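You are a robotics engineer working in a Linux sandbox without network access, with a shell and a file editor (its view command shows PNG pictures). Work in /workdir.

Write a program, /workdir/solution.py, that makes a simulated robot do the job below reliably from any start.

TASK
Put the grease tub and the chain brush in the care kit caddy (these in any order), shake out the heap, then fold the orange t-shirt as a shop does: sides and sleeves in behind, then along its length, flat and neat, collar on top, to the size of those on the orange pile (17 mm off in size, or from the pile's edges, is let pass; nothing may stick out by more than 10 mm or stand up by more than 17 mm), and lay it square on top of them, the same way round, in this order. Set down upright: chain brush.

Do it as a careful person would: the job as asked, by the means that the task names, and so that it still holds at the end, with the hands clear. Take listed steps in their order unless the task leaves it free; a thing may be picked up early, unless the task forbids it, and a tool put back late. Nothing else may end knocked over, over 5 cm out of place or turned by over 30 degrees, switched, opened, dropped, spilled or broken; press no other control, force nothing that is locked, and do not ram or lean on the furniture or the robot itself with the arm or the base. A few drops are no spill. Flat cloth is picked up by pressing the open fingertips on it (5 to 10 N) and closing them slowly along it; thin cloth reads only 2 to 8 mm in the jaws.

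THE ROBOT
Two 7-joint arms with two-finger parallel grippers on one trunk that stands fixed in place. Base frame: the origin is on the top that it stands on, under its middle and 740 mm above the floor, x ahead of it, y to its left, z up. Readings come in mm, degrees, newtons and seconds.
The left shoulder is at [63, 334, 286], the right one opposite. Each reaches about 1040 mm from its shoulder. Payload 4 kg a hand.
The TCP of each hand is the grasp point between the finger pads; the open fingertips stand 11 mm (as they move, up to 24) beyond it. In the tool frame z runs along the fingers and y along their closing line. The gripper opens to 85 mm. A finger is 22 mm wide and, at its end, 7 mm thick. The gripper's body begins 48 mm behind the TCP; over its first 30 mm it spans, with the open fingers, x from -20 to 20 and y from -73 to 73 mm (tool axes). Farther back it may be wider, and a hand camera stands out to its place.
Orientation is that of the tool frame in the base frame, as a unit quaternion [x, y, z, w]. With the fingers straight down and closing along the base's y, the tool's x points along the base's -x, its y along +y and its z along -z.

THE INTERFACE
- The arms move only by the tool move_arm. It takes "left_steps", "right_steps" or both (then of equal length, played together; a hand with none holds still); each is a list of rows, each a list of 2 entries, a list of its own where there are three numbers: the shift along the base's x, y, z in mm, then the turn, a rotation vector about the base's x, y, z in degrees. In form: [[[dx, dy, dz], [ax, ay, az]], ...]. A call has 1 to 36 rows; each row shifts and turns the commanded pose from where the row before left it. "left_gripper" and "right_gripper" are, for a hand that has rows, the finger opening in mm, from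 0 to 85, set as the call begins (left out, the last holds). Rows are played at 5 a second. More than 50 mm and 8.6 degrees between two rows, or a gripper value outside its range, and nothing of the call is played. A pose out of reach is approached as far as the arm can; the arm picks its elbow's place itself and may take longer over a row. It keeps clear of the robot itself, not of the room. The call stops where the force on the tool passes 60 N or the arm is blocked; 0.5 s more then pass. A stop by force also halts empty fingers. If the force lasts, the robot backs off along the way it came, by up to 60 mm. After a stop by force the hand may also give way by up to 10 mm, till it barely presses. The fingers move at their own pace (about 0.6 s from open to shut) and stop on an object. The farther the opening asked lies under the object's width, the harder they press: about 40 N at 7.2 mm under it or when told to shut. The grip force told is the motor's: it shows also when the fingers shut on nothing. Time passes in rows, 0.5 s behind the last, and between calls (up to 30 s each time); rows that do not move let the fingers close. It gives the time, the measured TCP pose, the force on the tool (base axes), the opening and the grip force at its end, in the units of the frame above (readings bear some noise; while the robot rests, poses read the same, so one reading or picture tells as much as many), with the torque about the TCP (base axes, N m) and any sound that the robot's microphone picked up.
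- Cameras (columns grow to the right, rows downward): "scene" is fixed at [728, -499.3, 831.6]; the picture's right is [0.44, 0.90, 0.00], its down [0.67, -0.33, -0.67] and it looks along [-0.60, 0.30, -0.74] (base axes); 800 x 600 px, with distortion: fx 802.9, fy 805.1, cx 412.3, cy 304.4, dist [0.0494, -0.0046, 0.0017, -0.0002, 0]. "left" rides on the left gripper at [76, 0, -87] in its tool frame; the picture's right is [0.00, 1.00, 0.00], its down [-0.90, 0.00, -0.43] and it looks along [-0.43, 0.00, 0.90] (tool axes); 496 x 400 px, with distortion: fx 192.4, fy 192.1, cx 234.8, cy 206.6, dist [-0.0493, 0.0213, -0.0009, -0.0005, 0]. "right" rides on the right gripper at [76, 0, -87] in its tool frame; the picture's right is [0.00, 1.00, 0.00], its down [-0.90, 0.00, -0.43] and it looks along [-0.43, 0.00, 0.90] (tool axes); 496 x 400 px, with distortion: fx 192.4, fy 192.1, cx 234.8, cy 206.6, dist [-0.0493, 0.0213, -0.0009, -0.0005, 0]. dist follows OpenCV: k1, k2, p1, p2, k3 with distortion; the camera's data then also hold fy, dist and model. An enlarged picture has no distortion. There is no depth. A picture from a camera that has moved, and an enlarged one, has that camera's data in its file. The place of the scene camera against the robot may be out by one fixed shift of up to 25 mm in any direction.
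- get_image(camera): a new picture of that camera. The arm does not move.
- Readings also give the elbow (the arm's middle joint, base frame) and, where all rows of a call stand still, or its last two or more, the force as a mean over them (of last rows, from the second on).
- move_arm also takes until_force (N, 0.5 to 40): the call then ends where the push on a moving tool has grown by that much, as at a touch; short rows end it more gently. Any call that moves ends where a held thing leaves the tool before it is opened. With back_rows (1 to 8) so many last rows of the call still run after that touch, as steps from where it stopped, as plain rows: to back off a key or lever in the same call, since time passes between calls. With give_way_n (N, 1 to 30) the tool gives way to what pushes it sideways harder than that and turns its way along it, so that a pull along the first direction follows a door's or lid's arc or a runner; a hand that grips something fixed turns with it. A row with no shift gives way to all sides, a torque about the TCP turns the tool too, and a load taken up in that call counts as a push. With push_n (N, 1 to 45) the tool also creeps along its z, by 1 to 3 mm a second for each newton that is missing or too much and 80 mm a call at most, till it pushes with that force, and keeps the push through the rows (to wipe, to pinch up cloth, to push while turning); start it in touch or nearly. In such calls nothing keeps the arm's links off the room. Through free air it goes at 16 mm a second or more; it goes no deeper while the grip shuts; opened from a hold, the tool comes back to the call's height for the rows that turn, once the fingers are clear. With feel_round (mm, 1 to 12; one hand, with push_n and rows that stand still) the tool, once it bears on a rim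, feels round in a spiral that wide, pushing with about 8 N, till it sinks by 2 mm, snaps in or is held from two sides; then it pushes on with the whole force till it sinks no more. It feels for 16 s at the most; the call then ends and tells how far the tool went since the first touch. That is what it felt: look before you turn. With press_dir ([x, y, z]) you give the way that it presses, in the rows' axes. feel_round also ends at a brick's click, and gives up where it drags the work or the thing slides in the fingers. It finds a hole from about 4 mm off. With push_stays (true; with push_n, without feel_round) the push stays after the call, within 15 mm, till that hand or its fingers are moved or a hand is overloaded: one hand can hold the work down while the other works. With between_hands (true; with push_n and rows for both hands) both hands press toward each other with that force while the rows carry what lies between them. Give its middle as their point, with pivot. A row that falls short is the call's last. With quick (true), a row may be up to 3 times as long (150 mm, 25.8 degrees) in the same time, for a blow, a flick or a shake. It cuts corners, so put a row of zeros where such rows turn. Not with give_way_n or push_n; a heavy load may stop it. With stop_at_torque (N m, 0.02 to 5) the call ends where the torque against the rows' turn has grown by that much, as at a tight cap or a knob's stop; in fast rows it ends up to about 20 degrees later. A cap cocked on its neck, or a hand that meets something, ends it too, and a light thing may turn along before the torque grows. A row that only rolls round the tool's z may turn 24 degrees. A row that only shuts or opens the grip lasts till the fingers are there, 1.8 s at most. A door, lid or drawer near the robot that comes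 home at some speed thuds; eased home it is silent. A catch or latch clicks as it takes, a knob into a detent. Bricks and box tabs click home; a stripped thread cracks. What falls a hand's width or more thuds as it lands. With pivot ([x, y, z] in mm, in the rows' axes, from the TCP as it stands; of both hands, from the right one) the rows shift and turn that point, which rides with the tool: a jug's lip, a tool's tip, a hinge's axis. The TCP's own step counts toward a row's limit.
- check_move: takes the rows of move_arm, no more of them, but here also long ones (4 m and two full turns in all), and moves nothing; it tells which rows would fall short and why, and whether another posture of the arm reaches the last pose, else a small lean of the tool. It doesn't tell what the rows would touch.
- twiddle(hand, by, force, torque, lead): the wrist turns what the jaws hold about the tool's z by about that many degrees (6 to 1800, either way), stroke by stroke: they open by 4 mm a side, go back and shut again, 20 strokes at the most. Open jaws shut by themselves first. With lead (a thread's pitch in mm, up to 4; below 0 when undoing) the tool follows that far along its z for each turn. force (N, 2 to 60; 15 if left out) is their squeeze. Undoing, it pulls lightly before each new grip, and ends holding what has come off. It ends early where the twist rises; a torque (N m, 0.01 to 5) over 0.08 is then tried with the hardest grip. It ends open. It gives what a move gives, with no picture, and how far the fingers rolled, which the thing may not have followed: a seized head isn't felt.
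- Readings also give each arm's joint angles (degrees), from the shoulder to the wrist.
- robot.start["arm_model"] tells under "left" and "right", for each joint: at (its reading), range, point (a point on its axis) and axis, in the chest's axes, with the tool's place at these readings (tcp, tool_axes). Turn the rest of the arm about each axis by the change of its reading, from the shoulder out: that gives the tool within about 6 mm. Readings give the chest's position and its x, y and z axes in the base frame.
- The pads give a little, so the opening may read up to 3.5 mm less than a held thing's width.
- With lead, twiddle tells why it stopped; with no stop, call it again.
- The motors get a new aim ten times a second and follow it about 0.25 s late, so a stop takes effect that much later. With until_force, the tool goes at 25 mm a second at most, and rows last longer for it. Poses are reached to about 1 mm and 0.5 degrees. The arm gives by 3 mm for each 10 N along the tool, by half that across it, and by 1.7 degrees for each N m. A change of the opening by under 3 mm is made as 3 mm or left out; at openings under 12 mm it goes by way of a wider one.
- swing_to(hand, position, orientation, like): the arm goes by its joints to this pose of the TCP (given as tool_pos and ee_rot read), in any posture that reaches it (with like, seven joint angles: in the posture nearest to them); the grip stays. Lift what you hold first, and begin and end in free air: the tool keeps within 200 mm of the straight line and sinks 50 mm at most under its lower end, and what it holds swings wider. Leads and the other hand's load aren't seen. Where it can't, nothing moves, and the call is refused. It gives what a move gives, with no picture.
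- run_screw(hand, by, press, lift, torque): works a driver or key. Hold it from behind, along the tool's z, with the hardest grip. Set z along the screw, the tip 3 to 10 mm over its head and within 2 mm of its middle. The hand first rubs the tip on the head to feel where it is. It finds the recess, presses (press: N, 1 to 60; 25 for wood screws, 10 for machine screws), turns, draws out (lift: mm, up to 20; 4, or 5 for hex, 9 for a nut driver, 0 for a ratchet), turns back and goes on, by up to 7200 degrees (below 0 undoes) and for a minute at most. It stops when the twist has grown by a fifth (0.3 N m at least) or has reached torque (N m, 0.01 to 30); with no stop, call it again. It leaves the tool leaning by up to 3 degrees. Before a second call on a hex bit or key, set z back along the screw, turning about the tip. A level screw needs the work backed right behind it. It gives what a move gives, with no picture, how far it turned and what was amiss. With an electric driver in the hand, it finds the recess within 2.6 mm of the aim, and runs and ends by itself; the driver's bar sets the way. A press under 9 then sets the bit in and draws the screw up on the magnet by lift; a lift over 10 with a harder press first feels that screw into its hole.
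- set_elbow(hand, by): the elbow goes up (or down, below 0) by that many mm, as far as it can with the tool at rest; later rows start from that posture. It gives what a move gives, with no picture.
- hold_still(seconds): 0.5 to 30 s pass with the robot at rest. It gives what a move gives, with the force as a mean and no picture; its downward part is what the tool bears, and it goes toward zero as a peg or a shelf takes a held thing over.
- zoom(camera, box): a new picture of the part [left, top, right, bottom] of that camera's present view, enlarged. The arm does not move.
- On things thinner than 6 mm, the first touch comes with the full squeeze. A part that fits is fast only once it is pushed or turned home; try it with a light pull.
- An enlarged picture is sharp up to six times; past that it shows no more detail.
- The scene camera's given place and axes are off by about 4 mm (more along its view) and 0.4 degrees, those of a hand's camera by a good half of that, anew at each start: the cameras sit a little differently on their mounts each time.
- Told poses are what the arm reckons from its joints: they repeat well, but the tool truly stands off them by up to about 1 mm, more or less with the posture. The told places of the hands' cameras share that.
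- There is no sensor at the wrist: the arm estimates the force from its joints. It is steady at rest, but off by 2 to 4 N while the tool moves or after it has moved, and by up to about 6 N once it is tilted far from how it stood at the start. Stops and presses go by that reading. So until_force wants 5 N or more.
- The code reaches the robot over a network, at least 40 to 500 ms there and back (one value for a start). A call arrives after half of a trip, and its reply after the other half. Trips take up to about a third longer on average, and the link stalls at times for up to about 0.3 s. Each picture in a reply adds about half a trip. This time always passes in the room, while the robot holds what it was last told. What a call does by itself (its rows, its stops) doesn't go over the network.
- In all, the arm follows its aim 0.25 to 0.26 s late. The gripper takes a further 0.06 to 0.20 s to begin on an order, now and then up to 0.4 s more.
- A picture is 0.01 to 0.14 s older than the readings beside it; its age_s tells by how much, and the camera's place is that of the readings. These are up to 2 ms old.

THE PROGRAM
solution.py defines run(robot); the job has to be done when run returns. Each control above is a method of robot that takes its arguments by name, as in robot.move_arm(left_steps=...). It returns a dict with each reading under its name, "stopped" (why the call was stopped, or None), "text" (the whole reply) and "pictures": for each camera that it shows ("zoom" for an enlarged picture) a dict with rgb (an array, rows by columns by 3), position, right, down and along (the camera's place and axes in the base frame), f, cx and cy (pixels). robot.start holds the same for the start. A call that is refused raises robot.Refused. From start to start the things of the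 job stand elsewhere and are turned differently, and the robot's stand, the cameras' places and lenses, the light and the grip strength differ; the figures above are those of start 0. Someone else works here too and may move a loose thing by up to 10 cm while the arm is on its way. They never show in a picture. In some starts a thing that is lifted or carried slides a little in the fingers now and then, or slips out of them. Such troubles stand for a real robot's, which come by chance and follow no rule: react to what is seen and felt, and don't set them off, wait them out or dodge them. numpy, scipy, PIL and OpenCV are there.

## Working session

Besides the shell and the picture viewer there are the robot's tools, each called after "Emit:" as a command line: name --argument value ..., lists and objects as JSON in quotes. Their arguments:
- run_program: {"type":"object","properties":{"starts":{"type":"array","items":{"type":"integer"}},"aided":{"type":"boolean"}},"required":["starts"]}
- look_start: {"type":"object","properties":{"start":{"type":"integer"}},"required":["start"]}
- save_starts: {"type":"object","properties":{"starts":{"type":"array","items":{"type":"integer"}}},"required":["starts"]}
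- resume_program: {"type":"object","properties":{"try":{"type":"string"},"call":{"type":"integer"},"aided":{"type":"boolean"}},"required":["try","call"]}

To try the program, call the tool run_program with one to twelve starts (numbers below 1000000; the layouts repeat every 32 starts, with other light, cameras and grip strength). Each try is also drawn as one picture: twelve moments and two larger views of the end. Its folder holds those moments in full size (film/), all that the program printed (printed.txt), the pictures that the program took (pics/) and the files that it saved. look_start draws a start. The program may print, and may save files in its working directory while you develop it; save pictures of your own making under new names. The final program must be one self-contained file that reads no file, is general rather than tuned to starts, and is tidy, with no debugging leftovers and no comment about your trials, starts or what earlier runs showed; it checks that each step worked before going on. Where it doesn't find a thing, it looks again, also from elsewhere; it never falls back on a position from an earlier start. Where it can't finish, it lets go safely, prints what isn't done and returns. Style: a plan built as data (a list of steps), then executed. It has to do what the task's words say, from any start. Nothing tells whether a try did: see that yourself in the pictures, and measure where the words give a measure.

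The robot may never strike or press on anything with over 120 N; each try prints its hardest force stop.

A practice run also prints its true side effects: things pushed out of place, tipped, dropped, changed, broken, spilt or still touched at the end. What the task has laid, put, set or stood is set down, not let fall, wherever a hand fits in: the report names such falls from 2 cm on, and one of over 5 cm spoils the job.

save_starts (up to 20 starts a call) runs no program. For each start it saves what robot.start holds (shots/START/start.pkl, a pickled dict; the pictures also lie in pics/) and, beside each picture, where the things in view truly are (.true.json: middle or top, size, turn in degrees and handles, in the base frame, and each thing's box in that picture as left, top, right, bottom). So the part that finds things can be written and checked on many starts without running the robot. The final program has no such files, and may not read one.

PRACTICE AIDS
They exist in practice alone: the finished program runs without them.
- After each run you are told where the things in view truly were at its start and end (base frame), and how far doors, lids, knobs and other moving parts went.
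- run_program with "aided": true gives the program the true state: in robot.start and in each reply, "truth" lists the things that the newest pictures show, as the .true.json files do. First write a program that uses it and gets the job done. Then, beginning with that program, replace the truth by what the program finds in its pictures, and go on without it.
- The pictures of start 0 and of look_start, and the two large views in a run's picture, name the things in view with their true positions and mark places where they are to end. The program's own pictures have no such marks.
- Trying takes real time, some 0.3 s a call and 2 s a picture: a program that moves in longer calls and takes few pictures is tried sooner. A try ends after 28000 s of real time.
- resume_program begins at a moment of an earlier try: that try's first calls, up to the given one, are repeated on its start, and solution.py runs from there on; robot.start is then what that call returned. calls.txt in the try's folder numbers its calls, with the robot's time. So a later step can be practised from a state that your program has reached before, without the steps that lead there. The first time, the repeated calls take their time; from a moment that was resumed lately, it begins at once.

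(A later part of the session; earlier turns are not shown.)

```bash
cd /workdir; cat src/a_geometry.py src/b_arms.py
```

```text
import contextlib

import cv2
import numpy as np
from scipy import ndimage
from scipy.optimize import least_squares
from scipy.spatial.transform import Rotation

# ---------------------------------------------------------------------------------------------
# Geometry. Work is done in the bench frame: u along the wall, v toward the wall, z up (mm).
# A hand's pose is [u, v, z, yaw, lean u, lean v]: the place of its shut fingertips, the direction
# of its camera's side, and the tilt (degrees) toward which its fingers point.
# ---------------------------------------------------------------------------------------------
BENCH = Rotation.from_euler("z", -45, degrees=True).as_matrix()
WALL, ELBOW_WIDTH = 450.0, 78.0
HANDS = ("left", "right")
FOOT = {"left": (BENCH.T @ [60, 330, 0])[:2], "right": (BENCH.T @ [60, -330, 0])[:2]}
SHOULDER_Z, UPPER_ARM, FOREARM, WRIST_TO_TIP, TCP_TO_TIP = 286.0, 421.0, 314.0, 334.0, 24.0
POST = np.array([[0, 0, 0, 0, 0, 35, 48], [-78, -78, 118, 44, 44, 102, 30], [-6, -6, 120, -150, -150, 940, 20]], float)
BEHIND_POST = np.array([[-6 + k / 2, -6 - k, 120, -150 + k / 2, -150 - k, 940, 20] for k in (50, 100, 150, 200, 250)])


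class Trouble(Exception):
    """A step did not go as planned."""


class Slip(Trouble):
    """A hand has lost what it held."""


class Spoilt(Trouble):
    """The shirt lies so that it has to be shaken out anew."""


class OutOfReach(Trouble):
    """An arm has fallen short of a pose."""


def other(hand):
    return "right" if hand == "left" else "left"


def norm(a):
    return np.linalg.norm(a, axis=-1)


def unit(a):
    a = np.asarray(a, float)
    return a / np.maximum(norm(a), 1e-9)[..., None]


def heading(d):
    return np.degrees(np.arctan2(d[1], d[0]))


def toward(angle):
    return np.array([np.cos(np.radians(angle)), np.sin(np.radians(angle))])


def left_of(d):
    return np.array([-d[1], d[0]])


def wrap(angle):
    return (angle + 180) % 360 - 180


def moved(q, by=(0, 0), up=0.0):
    shifted = np.array(q, float)
    shifted[:3] += [by[0], by[1], up]
    return shifted


def tool_axes(q):
    """The tool's axes (as columns) in the bench frame, for one pose or many."""
    q = np.asarray(q, float)
    zero = np.zeros_like(q[..., 0])
    tilt = Rotation.from_rotvec(np.stack([q[..., 5], -q[..., 4], zero], -1), degrees=True)
    turn = Rotation.from_rotvec(np.stack([zero, zero, q[..., 3]], -1), degrees=True)
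    return (tilt * turn).as_matrix() * [1, -1, -1]


def turn_between(start, end):
    """How far the tool would turn from one pose to another, at its fastest rate on the way."""
    axes = Rotation.from_matrix(tool_axes(np.linspace(start, end, 9)))
    return 8 * np.degrees((axes[1:] * axes[:-1].inv()).magnitude().max())


def grazing(q, opening):
    """The pose at the height at which the lower fingertip just meets the bench."""
    x, y, z = np.abs(tool_axes(q[:6])[2])
    return moved(q, up=11 * x + (opening / 2 + 7) * y - 13 * (opening / 85) ** 2 * z - q[2])


def pose_from_reading(position, quaternion):
    axes = BENCH.T @ Rotation.from_quat(quaternion).as_matrix()
    lean = unit(axes[:2, 2]) * np.degrees(np.arccos(np.clip(-axes[2, 2], -1, 1)))
    upright = Rotation.from_rotvec([-lean[1], lean[0], 0], degrees=True).as_matrix() @ axes
    return np.array([*(BENCH.T @ position + TCP_TO_TIP * axes[:, 2]), heading(upright[:, 0]), *lean])


def in_range(hand, xy, yaw):
    """The same direction, counted so that the wrist's end stop is not crossed."""
    outward = heading(np.asarray(xy[:2]) - FOOT[hand])
    return outward + wrap(yaw - outward)


def upright_rod(xy, height, radius):
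    """An obstacle, given like all others by two ends and a radius."""
    return [xy[0], xy[1], 0, xy[0], xy[1], max(height - 0.6 * radius, 1), radius]


class Chain:
    """An arm's joints: tells how the elbow will swing while the tool follows a path."""

    def __init__(self, hand, model):
        chest = np.array([0, 0, SHOULDER_Z])
        self.hand = hand
        self.zero = np.array(model["at"])
        self.points = (np.array(model["point"]) + chest) @ BENCH
        self.axes = unit(model["axis"]) @ BENCH
        self.tool = BENCH.T @ np.array(model["tool_axes"]).T
        self.tip = (np.array(model["tcp"]) + chest) @ BENCH + TCP_TO_TIP * self.tool[:, 2]

    def place(self, joints):
        turns = Rotation.from_rotvec(self.axes * (joints - self.zero)[:, None], degrees=True).as_matrix()
        turned, shift, points, axes = np.eye(3), np.zeros(3), [], []
        for point, axis, turn in zip(self.points, self.axes, turns):
            points.append(turned @ point + shift)
            axes.append(turned @ axis)
            shift = shift + turned @ (point - turn @ point)
            turned = turned @ turn
        return turned @ self.tip + shift, turned @ self.tool, np.array(points), np.array(axes)

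    def swivel(self, joints):
        """The elbow's angle from upright, about the line from the shoulder to the wrist."""
        points = self.place(joints)[2]
        line, elbow = unit(points[5] - points[1]), points[3] - points[1]
        upward = unit([0, 0, 1] - line * line[2])
        return heading([elbow @ upward, elbow @ np.cross(upward, line)])

    def jacobian(self, joints):
        tip, _, points, axes = self.place(joints)
        return np.vstack([np.cross(axes, tip - points).T / 1000, axes.T])

    def nearer(self, joints, q, free=1.0):
        """Joint angles that bring the tool nearer to a pose, with the least change."""
        tip, tool = self.place(joints)[:2]
        jacobian = self.jacobian(joints) * free
        error = [*(q[:3] - tip) / 1000, *Rotation.from_matrix(tool_axes(q) @ tool.T).as_rotvec()]
        change = np.degrees(jacobian.T @ np.linalg.solve(jacobian @ jacobian.T + 1e-5 * np.eye(6), error))
        return joints + change / max(np.abs(change).max() / 25, 1)

    def follow(self, joints, start, poses):
        """The joint angles at each pose of a path."""
        result = []
        for before, after in zip([start, *poses], poses):
            for q in np.linspace(before, after, 4)[1:]:
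                joints = self.nearer(joints, q)
            result.append(joints)
        return np.array(result)

    def posture(self, q, swivel=0.0):
        """The joint angles for a pose, with the elbow so many degrees to the side of the arm's line."""
        wrist = q[:3] - WRIST_TO_TIP * tool_axes(q)[:, 2] - [*FOOT[self.hand], SHOULDER_Z]
        span, outward, sense = norm(wrist), heading(wrist), -1 if self.hand == "left" else 1
        bend = np.degrees(np.arccos(np.clip((span ** 2 - UPPER_ARM ** 2 - FOREARM ** 2) / (2 * UPPER_ARM * FOREARM), -1, 1)))
        lift = np.degrees(np.arccos(wrist[2] / span)) - heading([UPPER_ARM, 0] + FOREARM * toward(bend))
        turn = sense * (outward - 45)
        reached = np.clip(turn, -165, 165)
        joints = np.array([reached, lift, reached - turn, bend, 0, 180 - lift - bend, sense * (q[3] - outward)])
        for _ in range(8):
            joints = self.nearer(joints, q, np.arange(7) != 2)
        for _ in range(40):
            lack = swivel - self.swivel(joints)
            if abs(lack) < 0.6:
                break
            idle = np.linalg.svd(self.jacobian(joints))[2][-1]
            rate = self.swivel(joints + idle) - self.swivel(joints)
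            joints = self.nearer(joints + np.clip(lack / rate, -8, 8) * idle, q)
        return self.nearer(joints, q)


def hand_balls(opening):
    """Balls [x, y, z, radius] that cover a hand, in tool axes from its fingertips."""
    half = opening / 2
    balls = [[x, side * y, z, radius] for side in (1, -1) for x, y, z, radius in
             ((6, half + 3, -6, 6), (-6, half + 3, -6, 6), (0, half + 3, -24, 12), (0, half + 10, -46, 17))]
    balls += [[0, side * (0.3 * half + 40), -86, 21] for side in (1, -1)]
    balls += [[0, 0, -99, 40], [0, 0, -144, 45], [0, 0, -199, 45], [0, 0, -264, 45], [0, 0, -334, 58],
              [76, 0, -121, 20], [65, 28, -194, 24], [65, -28, -194, 24], [-52, 0, -134, 24]]
    return np.array(balls, float)


def arm_balls(hand, q, opening, swivel):
    """Balls [poses, balls, 4] that cover hand and arm, and the room that the joints have left."""
    q = np.atleast_2d(q)
    axes, own = tool_axes(q), hand_balls(opening)
    centres = q[:, None, :3] + np.einsum("nij,bj->nbi", axes, own[:, :3])
    shoulder = np.array([*FOOT[hand], SHOULDER_Z])
    wrist = q[:, :3] - WRIST_TO_TIP * axes[:, :, 2]
    span, line = norm(wrist - shoulder), unit(wrist - shoulder)
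    along = np.clip((UPPER_ARM ** 2 - FOREARM ** 2 + span ** 2) / (2 * span), 0, UPPER_ARM)
    upward = unit([0, 0, 1] - line * line[:, 2:])
    swivel = np.radians(np.reshape(swivel, (-1, 1)))
    outward = np.cos(swivel) * upward + np.sin(swivel) * np.cross(upward, line)
    elbow = shoulder + line * along[:, None] + outward * np.sqrt(UPPER_ARM ** 2 - along ** 2)[:, None]
    share = np.array([0.25, 0.5, 0.75, 1.0])[None, :, None]
    forearm = wrist[:, None] + share * (elbow - wrist)[:, None]
    upper = shoulder + (share - 0.25) * (elbow - shoulder)[:, None]
    centres = np.concatenate([centres, forearm, upper], 1)
    radii = np.broadcast_to(np.concatenate([own[:, 3], [45, 45, 48, 64, 66, 50, 50, 52]])[:, None], (*centres.shape[:2], 1))
    forward = np.einsum("ni,nij->jn", unit(wrist - elbow), axes)
    bend = np.degrees(np.arccos(np.clip(forward[2], -1, 1)))
    offset = wrist[:, :2] - FOOT[hand]
    twist = q[:, 3] - heading(offset.T)
    twist = np.abs(twist + wrap(heading(forward) - twist))
    slack = np.min([span - 238, 732 - span, norm(offset) - 130, 3 * (117 - bend), 3 * (175 - twist)], 0)
    return np.concatenate([centres, radii], 2), slack


def gap_to_rods(balls, rods):
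    gap = np.full(len(balls), np.inf)
    for rod in rods:
        offset, along = balls[..., :3] - rod[:3], rod[3:6] - rod[:3]
        nearest = np.clip(offset @ along / (along @ along), 0, 1)[..., None] * along
        gap = np.minimum(gap, (norm(offset - nearest) - balls[..., 3]).min(1) - rod[6])
    return gap


def gap_between(balls, others):
    a, b = balls[..., :3], others[..., :3]
    squares = np.sum(a * a, -1)[..., None] + np.sum(b * b, -1)[..., None, :] - 2 * a @ np.swapaxes(b, -1, -2)
    return (np.sqrt(np.maximum(squares, 0)) - balls[..., 3:] - others[..., None, :, 3]).min((-1, -2))


def clearances(hand, q, opening, swivel, things, other_arm):
    """How far each pose keeps the arm from its limits and from all that it could touch."""
    balls, slack = arm_balls(hand, q, opening, swivel)
    gripper = balls[:, :len(hand_balls(opening))]
    column = np.array([upright_rod(FOOT[hand], 290, 50)])
    return {"joints": slack,
            "wall": WALL - np.maximum((balls[..., 1] + balls[..., 3]).max(1), balls[:, -5, 1] + ELBOW_WIDTH),
            "bench": (gripper[:, 8:, 2] - gripper[:, 8:, 3]).min(1),
            "post": gap_to_rods(balls, [*POST, *BEHIND_POST]),
            "itself": np.minimum(gap_to_rods(gripper, column), gap_between(gripper, balls[:, -4:])),
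            "things": gap_to_rods(gripper, things),
            "other arm": gap_between(balls, other_arm) - 8}


def block_rods(centre, angle, size, height):
    """Rods that fill a flat block whose length points along the angle."""
    along, radius = toward(angle), height / 2
    ends = [centre + side * (size[1] / 2 - 0.6 * radius) * along for side in (1, -1)]
    offsets = np.linspace(-1, 1, 5) * (size[0] / 2 - 0.6 * radius)
    return [[*(ends[0] + k * left_of(along)), radius, *(ends[1] + k * left_of(along)), radius, radius + 3] for k in offsets]


# ---------------------------------------------------------------------------------------------
# Motion. A stop is [u, v, z, yaw]; the lean that keeps the arm clear is worked out here.
# ---------------------------------------------------------------------------------------------
LEANS = np.array([[0.0, 0.0]] + [tilt * toward(a) for tilt in (4, 8, 13, 18, 24, 30, 37, 45, 54)
                                 for a in np.arange(0, 360, 15 if tilt > 10 else 30)])
MARGINS = {"joints": 24, "wall": 11, "bench": 14, "post": 15, "itself": 24, "things": 12, "other arm": 20}
RIGHT_SWIVELS = (-16.0, -32.0, -48.0, -64.0)
STEP, TURN, SWIVEL_PLAY, LEFT_PLAY = 46.0, 8.4, 8.0, 13.0


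def with_leans(stop):
    return np.column_stack([np.tile(stop[:4], (len(LEANS), 1)), LEANS])


class Arms:
    """Moves both hands and keeps the newest readings."""

    def __init__(self, robot):
        self.robot = robot
        self.reading = dict(robot.start)
        self.chain = {hand: Chain(hand, robot.start["arm_model"][hand]) for hand in HANDS}
        self.things = np.zeros((0, 7))
        self.camera_error = {"left": np.zeros(2), "right": np.zeros(2)}
        self.aim, self.opening = {}, {hand: self.gap(hand) for hand in HANDS}
        for hand in HANDS:
            q = self.measured(hand)
            expected = heading(q[:2] - FOOT[hand]) + self.joints(hand)[6] * (-1 if hand == "left" else 1)
            q[3] = expected + wrap(q[3] - expected)
            self.aim[hand] = q

    def measured(self, hand):
        q = pose_from_reading(self.reading[hand + "_tool_pos"], self.reading[hand + "_ee_rot"])
        if hand in self.aim:
            q[3] = self.aim[hand][3] + wrap(q[3] - self.aim[hand][3])
        return q

    def joints(self, hand):
        return np.array(self.reading[hand + "_joint angles"], float)

    def swivel(self, hand):
        return self.chain[hand].swivel(self.joints(hand))

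    def gap(self, hand):
        return self.reading[hand + "_finger_gap"]

    def force(self, hand):
        return BENCH.T @ self.reading[hand + "_force"]

    def plan(self, stops, opening=None, cant=None, spacing=2 * STEP, steered=False):
        """Poses through the stops, with the least lean that keeps both arms clear. cant is the lean along the
        closing line that the last pose should have. In a steered plan, each pose ends with its elbow's swivel."""
        count = max(len(places) for places in stops.values())
        paths = {hand: [self.aim[hand][:4]] for hand in HANDS}
        for i in range(count):
            goals = {hand: stops[hand][min(i, len(stops[hand]) - 1)] if hand in stops else paths[hand][0] for hand in HANDS}
            moves = [np.array(goals[hand], float) - paths[hand][-1] for hand in HANDS]
            parts = int(np.ceil(max(max(norm(d[:3]) / spacing, abs(d[3]) / (3.8 * TURN), 1) for d in moves)))
            for hand in HANDS:
                paths[hand] += list(np.linspace(paths[hand][-1], goals[hand], parts + 1)[1:])
        count = len(paths["left"]) - 1
        poses = {hand: np.column_stack([paths[hand][1:], np.tile(self.aim[hand][4:] * (hand not in stops), (count, 1))])
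                 for hand in HANDS}
        swivel = {hand: np.full(count, self.swivel(hand)) for hand in HANDS}
        width = {hand: max(self.gap(hand), (opening or 0) * (hand in stops)) for hand in HANDS}
        for _ in range(2):
            for hand in sorted(stops, reverse=steered):
                neighbour = arm_balls(other(hand), poses[other(hand)], width[other(hand)], swivel[other(hand)])[0]
                free = steered and hand == "right"
                choices = np.tile(RIGHT_SWIVELS, (count, 1)) if free else swivel[hand][:, None]
                poses[hand], swivel[hand] = self.lean_along(hand, poses[hand], width[hand], choices, neighbour, cant)
                if not free:
                    swivel[hand] = np.clip(self.drift(hand, poses[hand]), *(np.array([-1, 1]) * (LEFT_PLAY if steered else 180)))
        return {hand: np.column_stack([poses[hand], swivel[hand]]) if steered else poses[hand] for hand in stops}

    def drift(self, hand, poses):
        """The swivel that the elbow will take by itself at each pose of a path."""
        chain = self.chain[hand]
        return np.array([chain.swivel(angles) for angles in chain.follow(self.joints(hand), self.aim[hand], poses)])

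    def strain(self, hand, poses, opening, swivel, neighbour):
        """What speaks against each of some poses: its lean, and all that it comes too near to."""
        room = clearances(hand, poses, opening, swivel, self.things, neighbour)
        lack = np.array([np.maximum(1 - room[name] / margin, 0) for name, margin in MARGINS.items()])
        return 0.5 * norm(poses[:, 4:]) + np.sum(15 * lack + 70 * lack ** 2, 0)

    def other_arm(self, hand):
        hand = other(hand)
        return arm_balls(hand, self.aim[hand], self.gap(hand), self.swivel(hand))[0][0]

    def lean_along(self, hand, poses, opening, swivels, neighbour, cant):
        """The cheapest sequence of leans along a path, and of the swivels that are open to each pose."""
        def effort(lean, swivel):
            return 0.4 * lean + 0.02 * lean ** 2 + 0.15 * np.abs(swivel)

        option, leans = np.divmod(np.arange(swivels.shape[1] * len(LEANS)), len(LEANS))
        leans, angles = LEANS[leans], swivels[0, option]
        change = effort(norm(leans[:, None] - leans), angles[:, None] - angles).astype(np.float32)
        total, choices = effort(norm(leans - self.aim[hand][4:]), angles - self.swivel(hand)), []
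        plays = (-SWIVEL_PLAY, SWIVEL_PLAY) if swivels.shape[1] > 1 else (0,)
        for i, q in enumerate(poses):
            states = np.column_stack([np.tile(q[:4], (len(leans), 1)), leans])
            cost = np.mean([self.strain(hand, states, opening, swivels[i, option] + play, neighbour[i]) for play in plays], 0)
            if cant is not None and i == len(poses) - 1:
                cost += 3 * np.abs(leans @ left_of(toward(q[3])) - cant) + 0.5 * norm(leans)
            if i:
                ways = total.astype(np.float32) + change
                choices.append(np.argmin(ways, 1))
                total = np.min(ways, 1)
            total = total + cost
        picked = [np.argmin(total)]
        for choice in reversed(choices):
            picked.append(choice[picked[-1]])
        picked = picked[::-1]
        return np.column_stack([poses[:, :4], leans[picked]]), swivels[np.arange(len(poses)), option[picked]]

    def sound_part(self, paths):
        """How many poses of the paths can be followed before an elbow has strayed too far."""
        count = len(next(iter(paths.values())))
        for hand, poses in paths.items():
            swivel = self.drift(hand, poses)
            room = [clearances(hand, poses, 0, angle, self.things, self.other_arm(hand)) for angle in (swivel, 0)]
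            strays = np.abs(swivel) > 35
            for name in ("wall", "post"):
                strays |= room[0][name] < np.minimum(room[1][name] - 7, 14)
            count = min([count, *np.nonzero(strays)[0]])
        return count

    def travel(self, stops, step=STEP, grip=None):
        """Takes one hand or both through their stops, and sets the elbows right where they stray."""
        stops = {hand: np.atleast_2d(np.array(places, float)) for hand, places in stops.items()}
        if "left" in stops and self.swivel("left") > 14 and self.aim["left"][2] < 60:
            self.set_elbow("left", 0)
        paths = self.plan(stops, grip, spacing=2 * step)
        count = self.sound_part(paths)
        while count < len(next(iter(paths.values()))):
            if count:
                self.go({hand: path[:count] for hand, path in paths.items()}, step=step, grip=grip)
            for hand in paths:
                self.untwist(hand, 3)
            paths = self.plan({hand: path[count:, :4] for hand, path in paths.items()}, grip, spacing=2.1 * step)
            count = max(self.sound_part(paths), 1)
        self.go(paths, step=step, grip=grip)

    def steer(self, stops, step=STEP, spacing=45, cant=None, graze=False, tries=3):
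        """Takes the hands through their stops, with the right elbow set so that its arm bends round what is in the way.
        With graze, the stops give the height of the lower fingertip."""
        paths = self.plan(stops, cant=cant, spacing=spacing, steered=True)
        if graze:
            paths = {hand: np.array([moved(grazing(q, self.gap(hand)), up=q[2]) for q in path]) for hand, path in paths.items()}
        while len(next(iter(paths.values()))):
            count = 36
            for hand, path in paths.items():
                wanted, play = (path[:, 6], SWIVEL_PLAY + 3) if hand == "right" else (np.zeros(len(path)), LEFT_PLAY)
                if np.any(np.abs(self.drift(hand, path[:2, :6]) - wanted[:2]) > play):
                    self.set_elbow(hand, wanted[:2].mean())
                strays = np.abs(self.drift(hand, path[:, :6]) - wanted) > play
                count = max(min([count, *np.nonzero(strays)[0]]), 1)
            try:
                self.go({hand: path[:count, :6] for hand, path in paths.items()}, step=step)
            except OutOfReach:
                if tries == 1:
                    raise
                reached = np.argmin(norm(paths["right"][:count, :3] - self.aim["right"][:3]))
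                rest = {hand: path[min(reached + 1, len(path) - 1):, :4] for hand, path in paths.items()}
                return self.steer(rest, step, spacing / 2, cant, tries=tries - 1)
            paths = {hand: path[count:] for hand, path in paths.items()}

    def set_elbow(self, hand, swivel):
        """Raises or lowers an elbow to a swivel, with the tool at rest."""
        chain = self.chain[hand]
        now, then = (chain.place(joints)[2][3, 2] for joints in (self.joints(hand), chain.posture(self.aim[hand], swivel)))
        joints = self.joints(hand) #DEV
        reply = self.robot.set_elbow(hand=hand, by=float(then - now + 5 * np.sign(then - now)))
        self.reading.update(reply)
        DEV["calls"] = DEV.get("calls", 0) + 1; log("#%d elbow" % DEV["calls"], hand, "by %.0f" % (then - now), "sw %.0f -> %.0f want %.0f" % (chain.swivel(joints), chain.swivel(self.joints(hand)), swivel), self.joints(hand).round(), self.reading["time_s"], np.round(self.measured(hand) - self.aim[hand], 1), reply["stopped"] or "", [l for l in reply["text"].split("\n") if not l.startswith(("left_", "right_", "time_s", "chest", "left joints", "right joints"))]) #DEV
        if reply["stopped"]:
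            raise Trouble(reply["stopped"])

    def cut(self, paths, step):
        """Cuts the hands' paths into poses that lie one row apart."""
        poses = {hand: [self.aim[hand].copy()] for hand in paths}
        for hand in paths:
            if self.aim[hand][2] > 30 and not 0.5 < self.gap(hand) < 15:
                poses[hand][0][:3] += np.clip(self.measured(hand)[:3] - self.aim[hand][:3], -1.5, 1.5)
        for i in range(max(len(path) for path in paths.values())):
            goals = {hand: path[min(i, len(path) - 1)] for hand, path in paths.items()}
            length = step[i] if np.ndim(step) else step
            moves = [(poses[hand][-1], goals[hand]) for hand in paths]
            count = max(max(norm(end[:3] - start[:3]) / length, turn_between(start, end) / TURN, 1) for start, end in moves)
            for hand in paths:
                poses[hand] += list(np.linspace(poses[hand][-1], goals[hand], int(np.ceil(count - 0.01)) + 1)[1:])
        return {hand: np.array(chain) for hand, chain in poses.items()}

    def go(self, paths, step=STEP, grip=None, **options):
        """Takes the hands through their poses together. Tells whether a touch ended the move."""
        chains = self.cut({hand: np.atleast_2d(path) for hand, path in paths.items()}, step)
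        count = len(next(iter(chains.values()))) - 1
        for first in range(0, count, 36):
            call = dict(options)
            for hand, chain in chains.items():
                part = chain[first:first + 37]
                axes = tool_axes(part)
                shifts = np.diff(part[:, :3] - TCP_TO_TIP * axes[:, :, 2], axis=0) @ BENCH.T
                turns = Rotation.from_matrix(BENCH @ axes[1:] @ np.swapaxes(BENCH @ axes[:-1], 1, 2))
                call[hand + "_steps"] = np.stack([shifts, turns.as_rotvec(degrees=True)], 1).tolist()
                if grip is not None:
                    call[hand + "_gripper"] = self.opening[hand] = float(grip)
                self.aim[hand] = part[-1].copy()
            before = {h: self.joints(h) for h in HANDS} #DEV
            reply = self.robot.move_arm(**call)
            self.reading.update(reply)
            trace_move(self, chains, first, reply, before, options) #DEV
            short = "out of reach" in reply["text"] and any(
                norm(self.measured(hand)[:3] - self.aim[hand][:3]) > 8 for hand in chains)
            if reply["stopped"] or short or "push_n" in options:
                for hand in chains:
                    self.aim[hand] = self.measured(hand)
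                    self.aim[hand][2] -= 0.3 * max(self.force(hand)[2], 0)
            if reply["stopped"] and "as much as was asked" in reply["stopped"]:
                return True
            if reply["stopped"] and "left the tool" in reply["stopped"] and all(self.gap(hand) > 20 for hand in chains):
                rest = {hand: chain[np.argmin(norm(chain[:, :3] - self.aim[hand][:3])) + 1:] for hand, chain in chains.items()}
                return self.go({hand: [*part, chains[hand][-1]] for hand, part in rest.items()}, **options)
            if reply["stopped"] and "left the tool" in reply["stopped"]:
                raise Slip("the load has slipped from the fingers")
            if reply["stopped"]:
                raise Trouble(reply["stopped"])
            if short:
                raise OutOfReach("a pose was out of reach")
        return False

    def grip(self, hands, opening, rows=2, **options):
        self.go({hand: [self.aim[hand]] * rows for hand in hands}, grip=opening, **options)

    def swing(self, hand, q, swivel=0.0):
        """Moves an arm by its joints to a pose in free air, and sets its elbow."""
        axes = BENCH @ tool_axes(q)
        joints = self.joints(hand) #DEV
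        reply = self.robot.swing_to(hand=hand, position=(BENCH @ q[:3] - TCP_TO_TIP * axes[:, 2]).tolist(),
                                    orientation=Rotation.from_matrix(axes).as_quat().tolist(),
                                    like=np.clip(self.chain[hand].posture(q, swivel), -175, 175).tolist())
        self.reading.update(reply)
        self.aim[hand] = np.array(q, float)
        DEV["calls"] = DEV.get("calls", 0) + 1; log("#%d swing" % DEV["calls"], hand, joints.round(), self.joints(hand).round(), self.reading["time_s"], np.round(self.measured(hand) - q, 1), reply["stopped"] or "", "gap", self.gap(hand)) #DEV
        self.aim[hand] = self.measured(hand)
        if reply["stopped"]:
            raise Trouble(reply["stopped"])

    def untwist(self, hand, limit=15, swivel=0.0):
        """Brings an elbow that has strayed back to its swivel, if the arm can do so where it is."""
        if abs(self.swivel(hand) - swivel) > limit or abs(self.joints(hand)[2]) > 2 * limit:
            with contextlib.suppress(self.robot.Refused):
                self.swing(hand, self.aim[hand], swivel)

    def spare_wall(self, poses):
        """Swings the left elbow away from the wall if a path would bring it near."""
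        chain = self.chain["left"]
        elbows = [chain.place(joints)[2][3] for joints in chain.follow(self.joints("left"), self.aim["left"], poses)]
        excess = np.max(elbows, 0)[1] + ELBOW_WIDTH + 12 - WALL
        if excess > 0:
            self.untwist("left", 0, self.swivel("left") - 4 - excess / 4)

    def look(self, camera, box=None):
        if box is None:
            reply = self.robot.get_image(camera=camera)
        else:
            reply = self.robot.zoom(camera=camera, box=[int(round(side)) for side in box])
        trace_picture(self, camera, box, reply) #DEV
        view = View(reply["pictures"][camera if box is None else "zoom"])
        if camera in HANDS:
            view.eye[:2] -= Frame((0, 0), self.aim[camera][3]).place(*self.camera_error[camera])
        return view
```

```bash
cd /workdir; cat src/c_vision.py src/d_handling.py src/e_shirt.py
```

```text
# ---------------------------------------------------------------------------------------------
# Pictures
# ---------------------------------------------------------------------------------------------
class View:
    """A picture with its camera, in the bench frame."""

    def __init__(self, picture):
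        self.rgb = np.ascontiguousarray(picture["rgb"])
        self.eye = BENCH.T @ picture["position"]
        self.axes = np.array([picture["right"], picture["down"], picture["along"]]) @ BENCH
        self.matrix = np.array([[picture["f"], 0, picture["cx"]],
                                [0, picture.get("fy", picture["f"]), picture["cy"]], [0, 0, 1.0]])
        self.dist = np.zeros(5) if picture.get("dist") is None else np.array(picture["dist"], float)

    def project(self, points):
        local = (np.asarray(points, float) - self.eye) @ self.axes.T
        depth = np.maximum(local[..., 2], 1e-3)
        x, y = np.clip(local[..., 0] / depth, -3, 3), np.clip(local[..., 1] / depth, -3, 3)
        k1, k2, p1, p2, k3 = self.dist
        r2 = x * x + y * y
        gain = 1 + np.minimum(r2, 3) * (k1 + np.minimum(r2, 3) * (k2 + np.minimum(r2, 3) * k3))
        x, y = (x * gain + 2 * p1 * x * y + p2 * (r2 + 2 * x * x),
                y * gain + p1 * (r2 + 2 * y * y) + 2 * p2 * x * y)
        return np.stack([x, y], -1) * np.diag(self.matrix)[:2] + self.matrix[:2, 2]

    def rays(self, pixels):
        flat = cv2.undistortPoints(np.asarray(pixels, float).reshape(-1, 1, 2), self.matrix, self.dist)[:, 0]
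        return np.column_stack([flat, np.ones(len(flat))]) @ self.axes

    def on_level(self, pixels, z):
        rays = self.rays(pixels)
        return (self.eye + rays * ((z - self.eye[2]) / np.minimum(rays[:, 2:], -1e-3)))[:, :2]

    def box_round(self, points, border=6):
        pixels = self.project(points)
        size = self.rgb.shape[1::-1]
        return [*np.clip(pixels.min(0) - border, 0, size), *np.clip(pixels.max(0) + border, 0, size)]

    def plan(self, low, high, z, scale=1.0):
        return Plan(self, low, high, z, scale)


class Plan:
    """A picture laid onto the level z, seen from above: columns along u, rows along v."""

    def __init__(self, view, low, high, z, scale):
        self.low, self.scale, self.eye, self.z = np.array(low, float), scale, view.eye, z
        u, v = np.meshgrid(np.arange(low[0], high[0], scale), np.arange(low[1], high[1], scale))
        pixels = view.project(np.stack([u, v, np.full_like(u, z)], -1)).astype(np.float32)
        self.grid = np.stack([u, v], -1)
        self.rgb = cv2.remap(view.rgb, pixels[..., 0], pixels[..., 1], cv2.INTER_LINEAR)
        self.seen = np.all((pixels > 1) & (pixels < np.array(view.rgb.shape[1::-1]) - 2), -1)

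    def place(self, pixels):
        return self.low + np.asarray(pixels, float) * self.scale

    def sample(self, image, points, order=1):
        index = (np.asarray(points) - self.low) / self.scale
        return ndimage.map_coordinates(image, [index[..., 1], index[..., 0]], order=order, mode="nearest")


def disc(radius):
    size = 2 * int(round(radius)) + 1
    return cv2.getStructuringElement(cv2.MORPH_ELLIPSE, (size, size))


def opened(mask, radius):
    return cv2.morphologyEx(mask.astype(np.uint8), cv2.MORPH_OPEN, disc(radius)) > 0


def closed(mask, radius):
    return cv2.morphologyEx(mask.astype(np.uint8), cv2.MORPH_CLOSE, disc(radius)) > 0


def closed_grey(image, radius):
    return cv2.morphologyEx(image, cv2.MORPH_CLOSE, disc(radius))


def grown(mask, radius):
    return cv2.dilate(mask.astype(np.uint8), disc(radius)) > 0


def blobs(mask, least):
    """The connected parts of a mask with at least so many pixels, the largest first."""
    count, labels, stats, _ = cv2.connectedComponentsWithStats(mask.astype(np.uint8))
    order = 1 + np.argsort(-stats[1:, cv2.CC_STAT_AREA])
    return [labels == k for k in order if stats[k, cv2.CC_STAT_AREA] >= least]


def warm_hue(rgb):
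    """Hue from red (0) to yellow (1), saturation and redness of each pixel."""
    r, g, b = cv2.split(cv2.GaussianBlur(rgb, (0, 0), 0.8).astype(np.float32))
    return (g - b) / np.maximum(r - b, 1), (r - b) / np.maximum(r, 1), r


def orange(rgb):
    hue, saturation, red = warm_hue(rgb)
    return (hue < 0.46) & (hue > 0.05) & (saturation > 0.5) & (red > 38)


def cloth_mask(plan):
    """The largest orange patch of a plan, its print included."""
    parts = blobs(opened(orange(plan.rgb) & plan.seen, 1), 400 / plan.scale ** 2)
    if not parts:
        raise Trouble("the shirt is not in view")
    return ndimage.binary_fill_holes(closed(parts[0], 3 / plan.scale))


def cloth_tip(plan, mask, direction, sharp=0.0):
    """The corner that reaches farthest in a direction, and the way it points.
    sharp favours pointed corners over round folds."""
    mask = opened(mask, 1.5 / plan.scale)
    points = plan.grid[mask]
    score = points @ unit(direction)
    if sharp:
        score += sharp * plan.scale * ndimage.distance_transform_edt(~opened(mask, 22 / plan.scale))[mask]
    tip = points[score > score.max() - 2].mean(0)
    for _ in range(2):
        near = points[norm(points - tip) < 28]
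        outward = unit(tip - near.mean(0))
        reach = near @ outward
        tip = near[reach > reach.max() - 1].mean(0)
    return tip, outward


def relief(views, points, levels, window=7):
    """The height at each of a grid of places: the level at which the views agree best."""
    def grain(view, z):
        pixels = view.project(np.dstack([points, np.full(points.shape[:2], z)])).astype(np.float32)
        grey = np.log(cv2.remap(view.rgb, pixels[..., 0], pixels[..., 1], cv2.INTER_LINEAR).sum(2) + 30.0)
        detail = ndimage.gaussian_filter(grey, 0.8) - ndimage.gaussian_filter(grey, 3.5)
        return detail / np.sqrt(ndimage.gaussian_filter(detail ** 2, window / 2) + 1e-6)

    scores = []
    for z in levels:
        first, *others = [grain(view, z) for view in views]
        scores.append(ndimage.gaussian_filter(first * sum(others), window))
    scores = ndimage.gaussian_filter1d(scores, 1, axis=0)
    return ndimage.median_filter(np.asarray(levels)[np.argmax(scores, 0)], 7)


# ---------------------------------------------------------------------------------------------
# Looking at cloth and taking hold of it
# ---------------------------------------------------------------------------------------------
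CAMERA_OUT, CAMERA_UP = 76.0, 111.0


def nearest_yaw(hand, xy, direction, near, turns=(0, 180)):
    """The yaw along a line that lies nearest to another one and within the wrist's range."""
    outward = heading(np.asarray(xy[:2]) - FOOT[hand])
    return min((in_range(hand, xy, direction + turn) for turn in turns),
               key=lambda yaw: abs(yaw - near) + 1000 * (abs(yaw - outward) > 155))


def level_yaw(arms, hand, spot, yaw):
    """The yaw, near a given one, at which a hand that has to lean meets the bench most evenly with both fingers."""
    def unevenness(turn):
        q = arms.plan({hand: [[*spot, 0, yaw + turn]]}, cant=0)[hand][-1]
        return abs(q[4:] @ left_of(toward(q[3]))) + 0.15 * abs(turn)

    return yaw + min((0, 12, 24, 36), key=unevenness)


def viewpoint(centre, height, yaw):
    """The stop at which a hand's camera stands over a place."""
    return [*(np.asarray(centre, float) + (0.08 * height - CAMERA_OUT) * toward(yaw)), height - CAMERA_UP, yaw]


def close_view(arms, camera, low, high, z):
    """An enlarged picture of a part of the bench."""
    corners = [[u, v, z] for u in (low[0], high[0]) for v in (low[1], high[1])]
    return arms.look(camera, arms.look(camera).box_round(corners))


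def close_look(arms, camera, low, high, z=2.0):
    return close_view(arms, camera, low, high, z).plan(low, high, z)


def find_cloth(arms, hand, viewpoints, area, z):
    """The middle of the orange cloth in a part of the bench, sought from one viewpoint after the other."""
    for stop in viewpoints:
        arms.travel({hand: stop}, grip=40)
        arms.untwist(hand)
        plan = arms.look(hand).plan(*area, z, 2)
        with contextlib.suppress(Trouble):
            return plan.grid[cloth_mask(plan)].mean(0)
    raise Trouble("no orange cloth is in view")


def reach_down(arms, spots, opening):
    """Sets open fingertips on the cloth. A spot is [u, v, yaw]."""
    paths = arms.plan({hand: [[u, v, 55, yaw], [u, v, 0, yaw]] for hand, (u, v, yaw) in spots.items()},
                      opening, cant=0)
    for hand, path in paths.items():
        last = moved(path[-1], up=11 * abs(np.sin(np.radians(path[-1][4:] @ toward(path[-1][3])))) - 0.5)
        paths[hand] = [*path[:-2], moved(last, up=50), moved(last, up=12), last]
    if "left" in paths:
        arms.spare_wall(paths["left"])
    arms.go(paths, grip=opening, step=[STEP] * (len(paths[hand]) - 1) + [7])


def take_edges(arms, spots, inward, opening=32, least=0.6, from_outside=False):
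    """Pinches the cloth's edge and lifts it a little; a hand that has missed it tries again, farther in.
    With from_outside, the inner fingers stay where they are while the hands shut."""
    missing = list(spots)
    for depth in (0, 6, 13):
        reach_down(arms, {hand: (*(spots[hand][:2] + depth * inward[hand]), spots[hand][2]) for hand in missing}, opening)
        if from_outside:
            for gap in (*np.arange(opening - 10, 10, -9.5), 0):
                arms.go({hand: moved(arms.aim[hand], 5 * inward[hand]) for hand in missing}, grip=gap)
        else:
            arms.grip(missing, 0)
        with contextlib.suppress(Slip):
            arms.go({hand: [moved(arms.aim[hand], up=10)] for hand in missing}, step=5)
        missing = [hand for hand in spots if not holds_cloth(arms, hand) or arms.gap(hand) < least and not depth]
        if not missing:
            return
        log("pinch missed", missing) #DEV
        arms.grip(missing, opening)
    raise Trouble("the cloth's edge could not be pinched")


def holds_cloth(arms, hand):
    return 0.6 < arms.gap(hand) < 20


def check_hold(arms, hands):
    if not all(holds_cloth(arms, hand) for hand in hands):
        raise Slip("the cloth has slipped from the fingers")


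def stroke_out(arms, direction, length, levels):
    """Lets go, and strokes down the edge that stood between the fingers."""
    arms.grip(levels, 24)
    ends = {hand: moved(grazing(arms.aim[hand], 24), length * direction, level) for hand, level in levels.items()}
    arms.go({hand: [moved(end, -0.8 * length * direction), end] for hand, end in ends.items()}, step=12)


def tug(arms, edge, outward, by, level, near_yaw):
    """The left hand pinches an edge of the folded shirt and draws it outward."""
    spot = edge - 9 * outward
    yaw = nearest_yaw("left", spot, heading(outward) + 90, near_yaw)
    arms.travel({"left": [*spot, level + 65, yaw]}, grip=38)
    low = arms.plan({"left": [[*spot, level, yaw]]}, 38, cant=0)["left"][-1]
    arms.go({"left": [moved(low, up=60), moved(grazing(low, 38), up=level)]}, step=13)
    for gap in (28, 18, 0):
        arms.go({"left": moved(arms.aim["left"], -5 * outward)}, grip=gap)
    with contextlib.suppress(Slip):
        arms.go({"left": [moved(arms.aim["left"], up=8), moved(arms.aim["left"], by * outward, 8)]}, step=6)
    arms.grip(["left"], 26)
    arms.go({"left": [moved(arms.aim["left"], 14 * outward, 4), moved(arms.aim["left"], 14 * outward, 65)]}, step=12)


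def shake(arms, across):
    """Both hands flick the hanging cloth to and fro."""
    swings = [(-50, 0), (50, -50)] * 2 + [(0, 0), (0, 0)]
    arms.go({hand: [moved(arms.aim[hand], out * across, up) for out, up in swings] for hand in HANDS}, step=149, quick=True)


def pair(centre, angle, width, z, yaws):
    """Stops for both hands, side by side: angle is the direction from the left one to the right one."""
    return {hand: [*(np.asarray(centre) + side * width / 2 * toward(angle)), z, yaw]
            for hand, side, yaw in zip(HANDS, (-1, 1), yaws)}


def in_turn(*pairs):
    return {hand: [stops[hand] for stops in pairs] for hand in HANDS}


# ---------------------------------------------------------------------------------------------
# The shirt's own frame: x across it, y from the hem to the collar, the origin at the collar's top
# ---------------------------------------------------------------------------------------------
HALF_BODY, BODY_LENGTH, NECK_HALF = 157.0, 440.0, 55.0


class Frame:
    """A place and a direction on the bench."""

    def __init__(self, origin, angle):
        self.origin, self.angle = np.array(origin, float), angle
        self.along = toward(angle)
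        self.across = left_of(self.along)

    def place(self, x, y):
        return self.origin + np.multiply.outer(x, self.across) + np.multiply.outer(y, self.along)

    def own(self, points):
        return (np.asarray(points) - self.origin) @ np.column_stack([self.across, self.along])


def depth_map(plan, mask):
    """How far each place lies inside a patch (mm), below zero outside it."""
    inside, outside = ndimage.distance_transform_edt(mask), ndimage.distance_transform_edt(~mask)
    return ndimage.gaussian_filter(np.where(mask, inside - 0.5, 0.5 - outside), 1) * plan.scale


def fit_outline(plan, mask, outline, guess):
    """The frame in which the points of an outline lie best on the patch's edge, and how far off each is."""
    depth = depth_map(plan, mask)

    def misfit(p):
        return plan.sample(depth, Frame(p[:2], p[2]).place(*outline.T))

    p = [*guess.origin, guess.angle]
    for scale in (15, 4):
        p = least_squares(misfit, p, loss="cauchy", f_scale=scale, x_scale=[1, 1, 0.3], diff_step=1e-3).x
    return Frame(p[:2], p[2]), misfit(p)


def fit_spread(plan, mask, guess):
    """The frame of the spread shirt, near a guess. Tucks may draw its outline in, but nothing lies beyond it."""
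    depth, expected = depth_map(plan, mask), np.array([*guess.origin, guess.angle])

    def misfit(p):
        beyond = plan.sample(depth, Frame(p[:2], p[2]).place(*SPREAD.T))
        scale = np.where(beyond > 0, 20, 4)
        return [*(np.sign(beyond) * scale * np.sqrt(np.log1p((beyond / scale) ** 2))), *((p - expected) * [0.3, 0.3, 1.8])]

    fits = [least_squares(misfit, expected + [*(k * guess.across), k / 8], x_scale=[1, 1, 0.3], diff_step=1e-3) for k in (-25, 0, 25)]
    p = min(fits, key=lambda fit: fit.cost).x
    shirt = Frame(p[:2], p[2])
    return shirt, plan.sample(depth, shirt.place(*SPREAD.T))


def both_sides(*lines):
    half = np.vstack([np.linspace(a, b, int(norm(np.subtract(b, a)) / 10) + 2) for a, b in lines])
    return np.vstack([half, half * [-1, 1]])


SPREAD = both_sides([(HALF_BODY, -395), (HALF_BODY, -215)], [(NECK_HALF + 15, -13), (130, -38)], [(0, -6), (30, -4)])
FOLDED = both_sides([(89, -190), (89, -35)], [(0, -217), (65, -216)], [(66, -13), (82, -22)], [(0, -13), (25, -11)])
```

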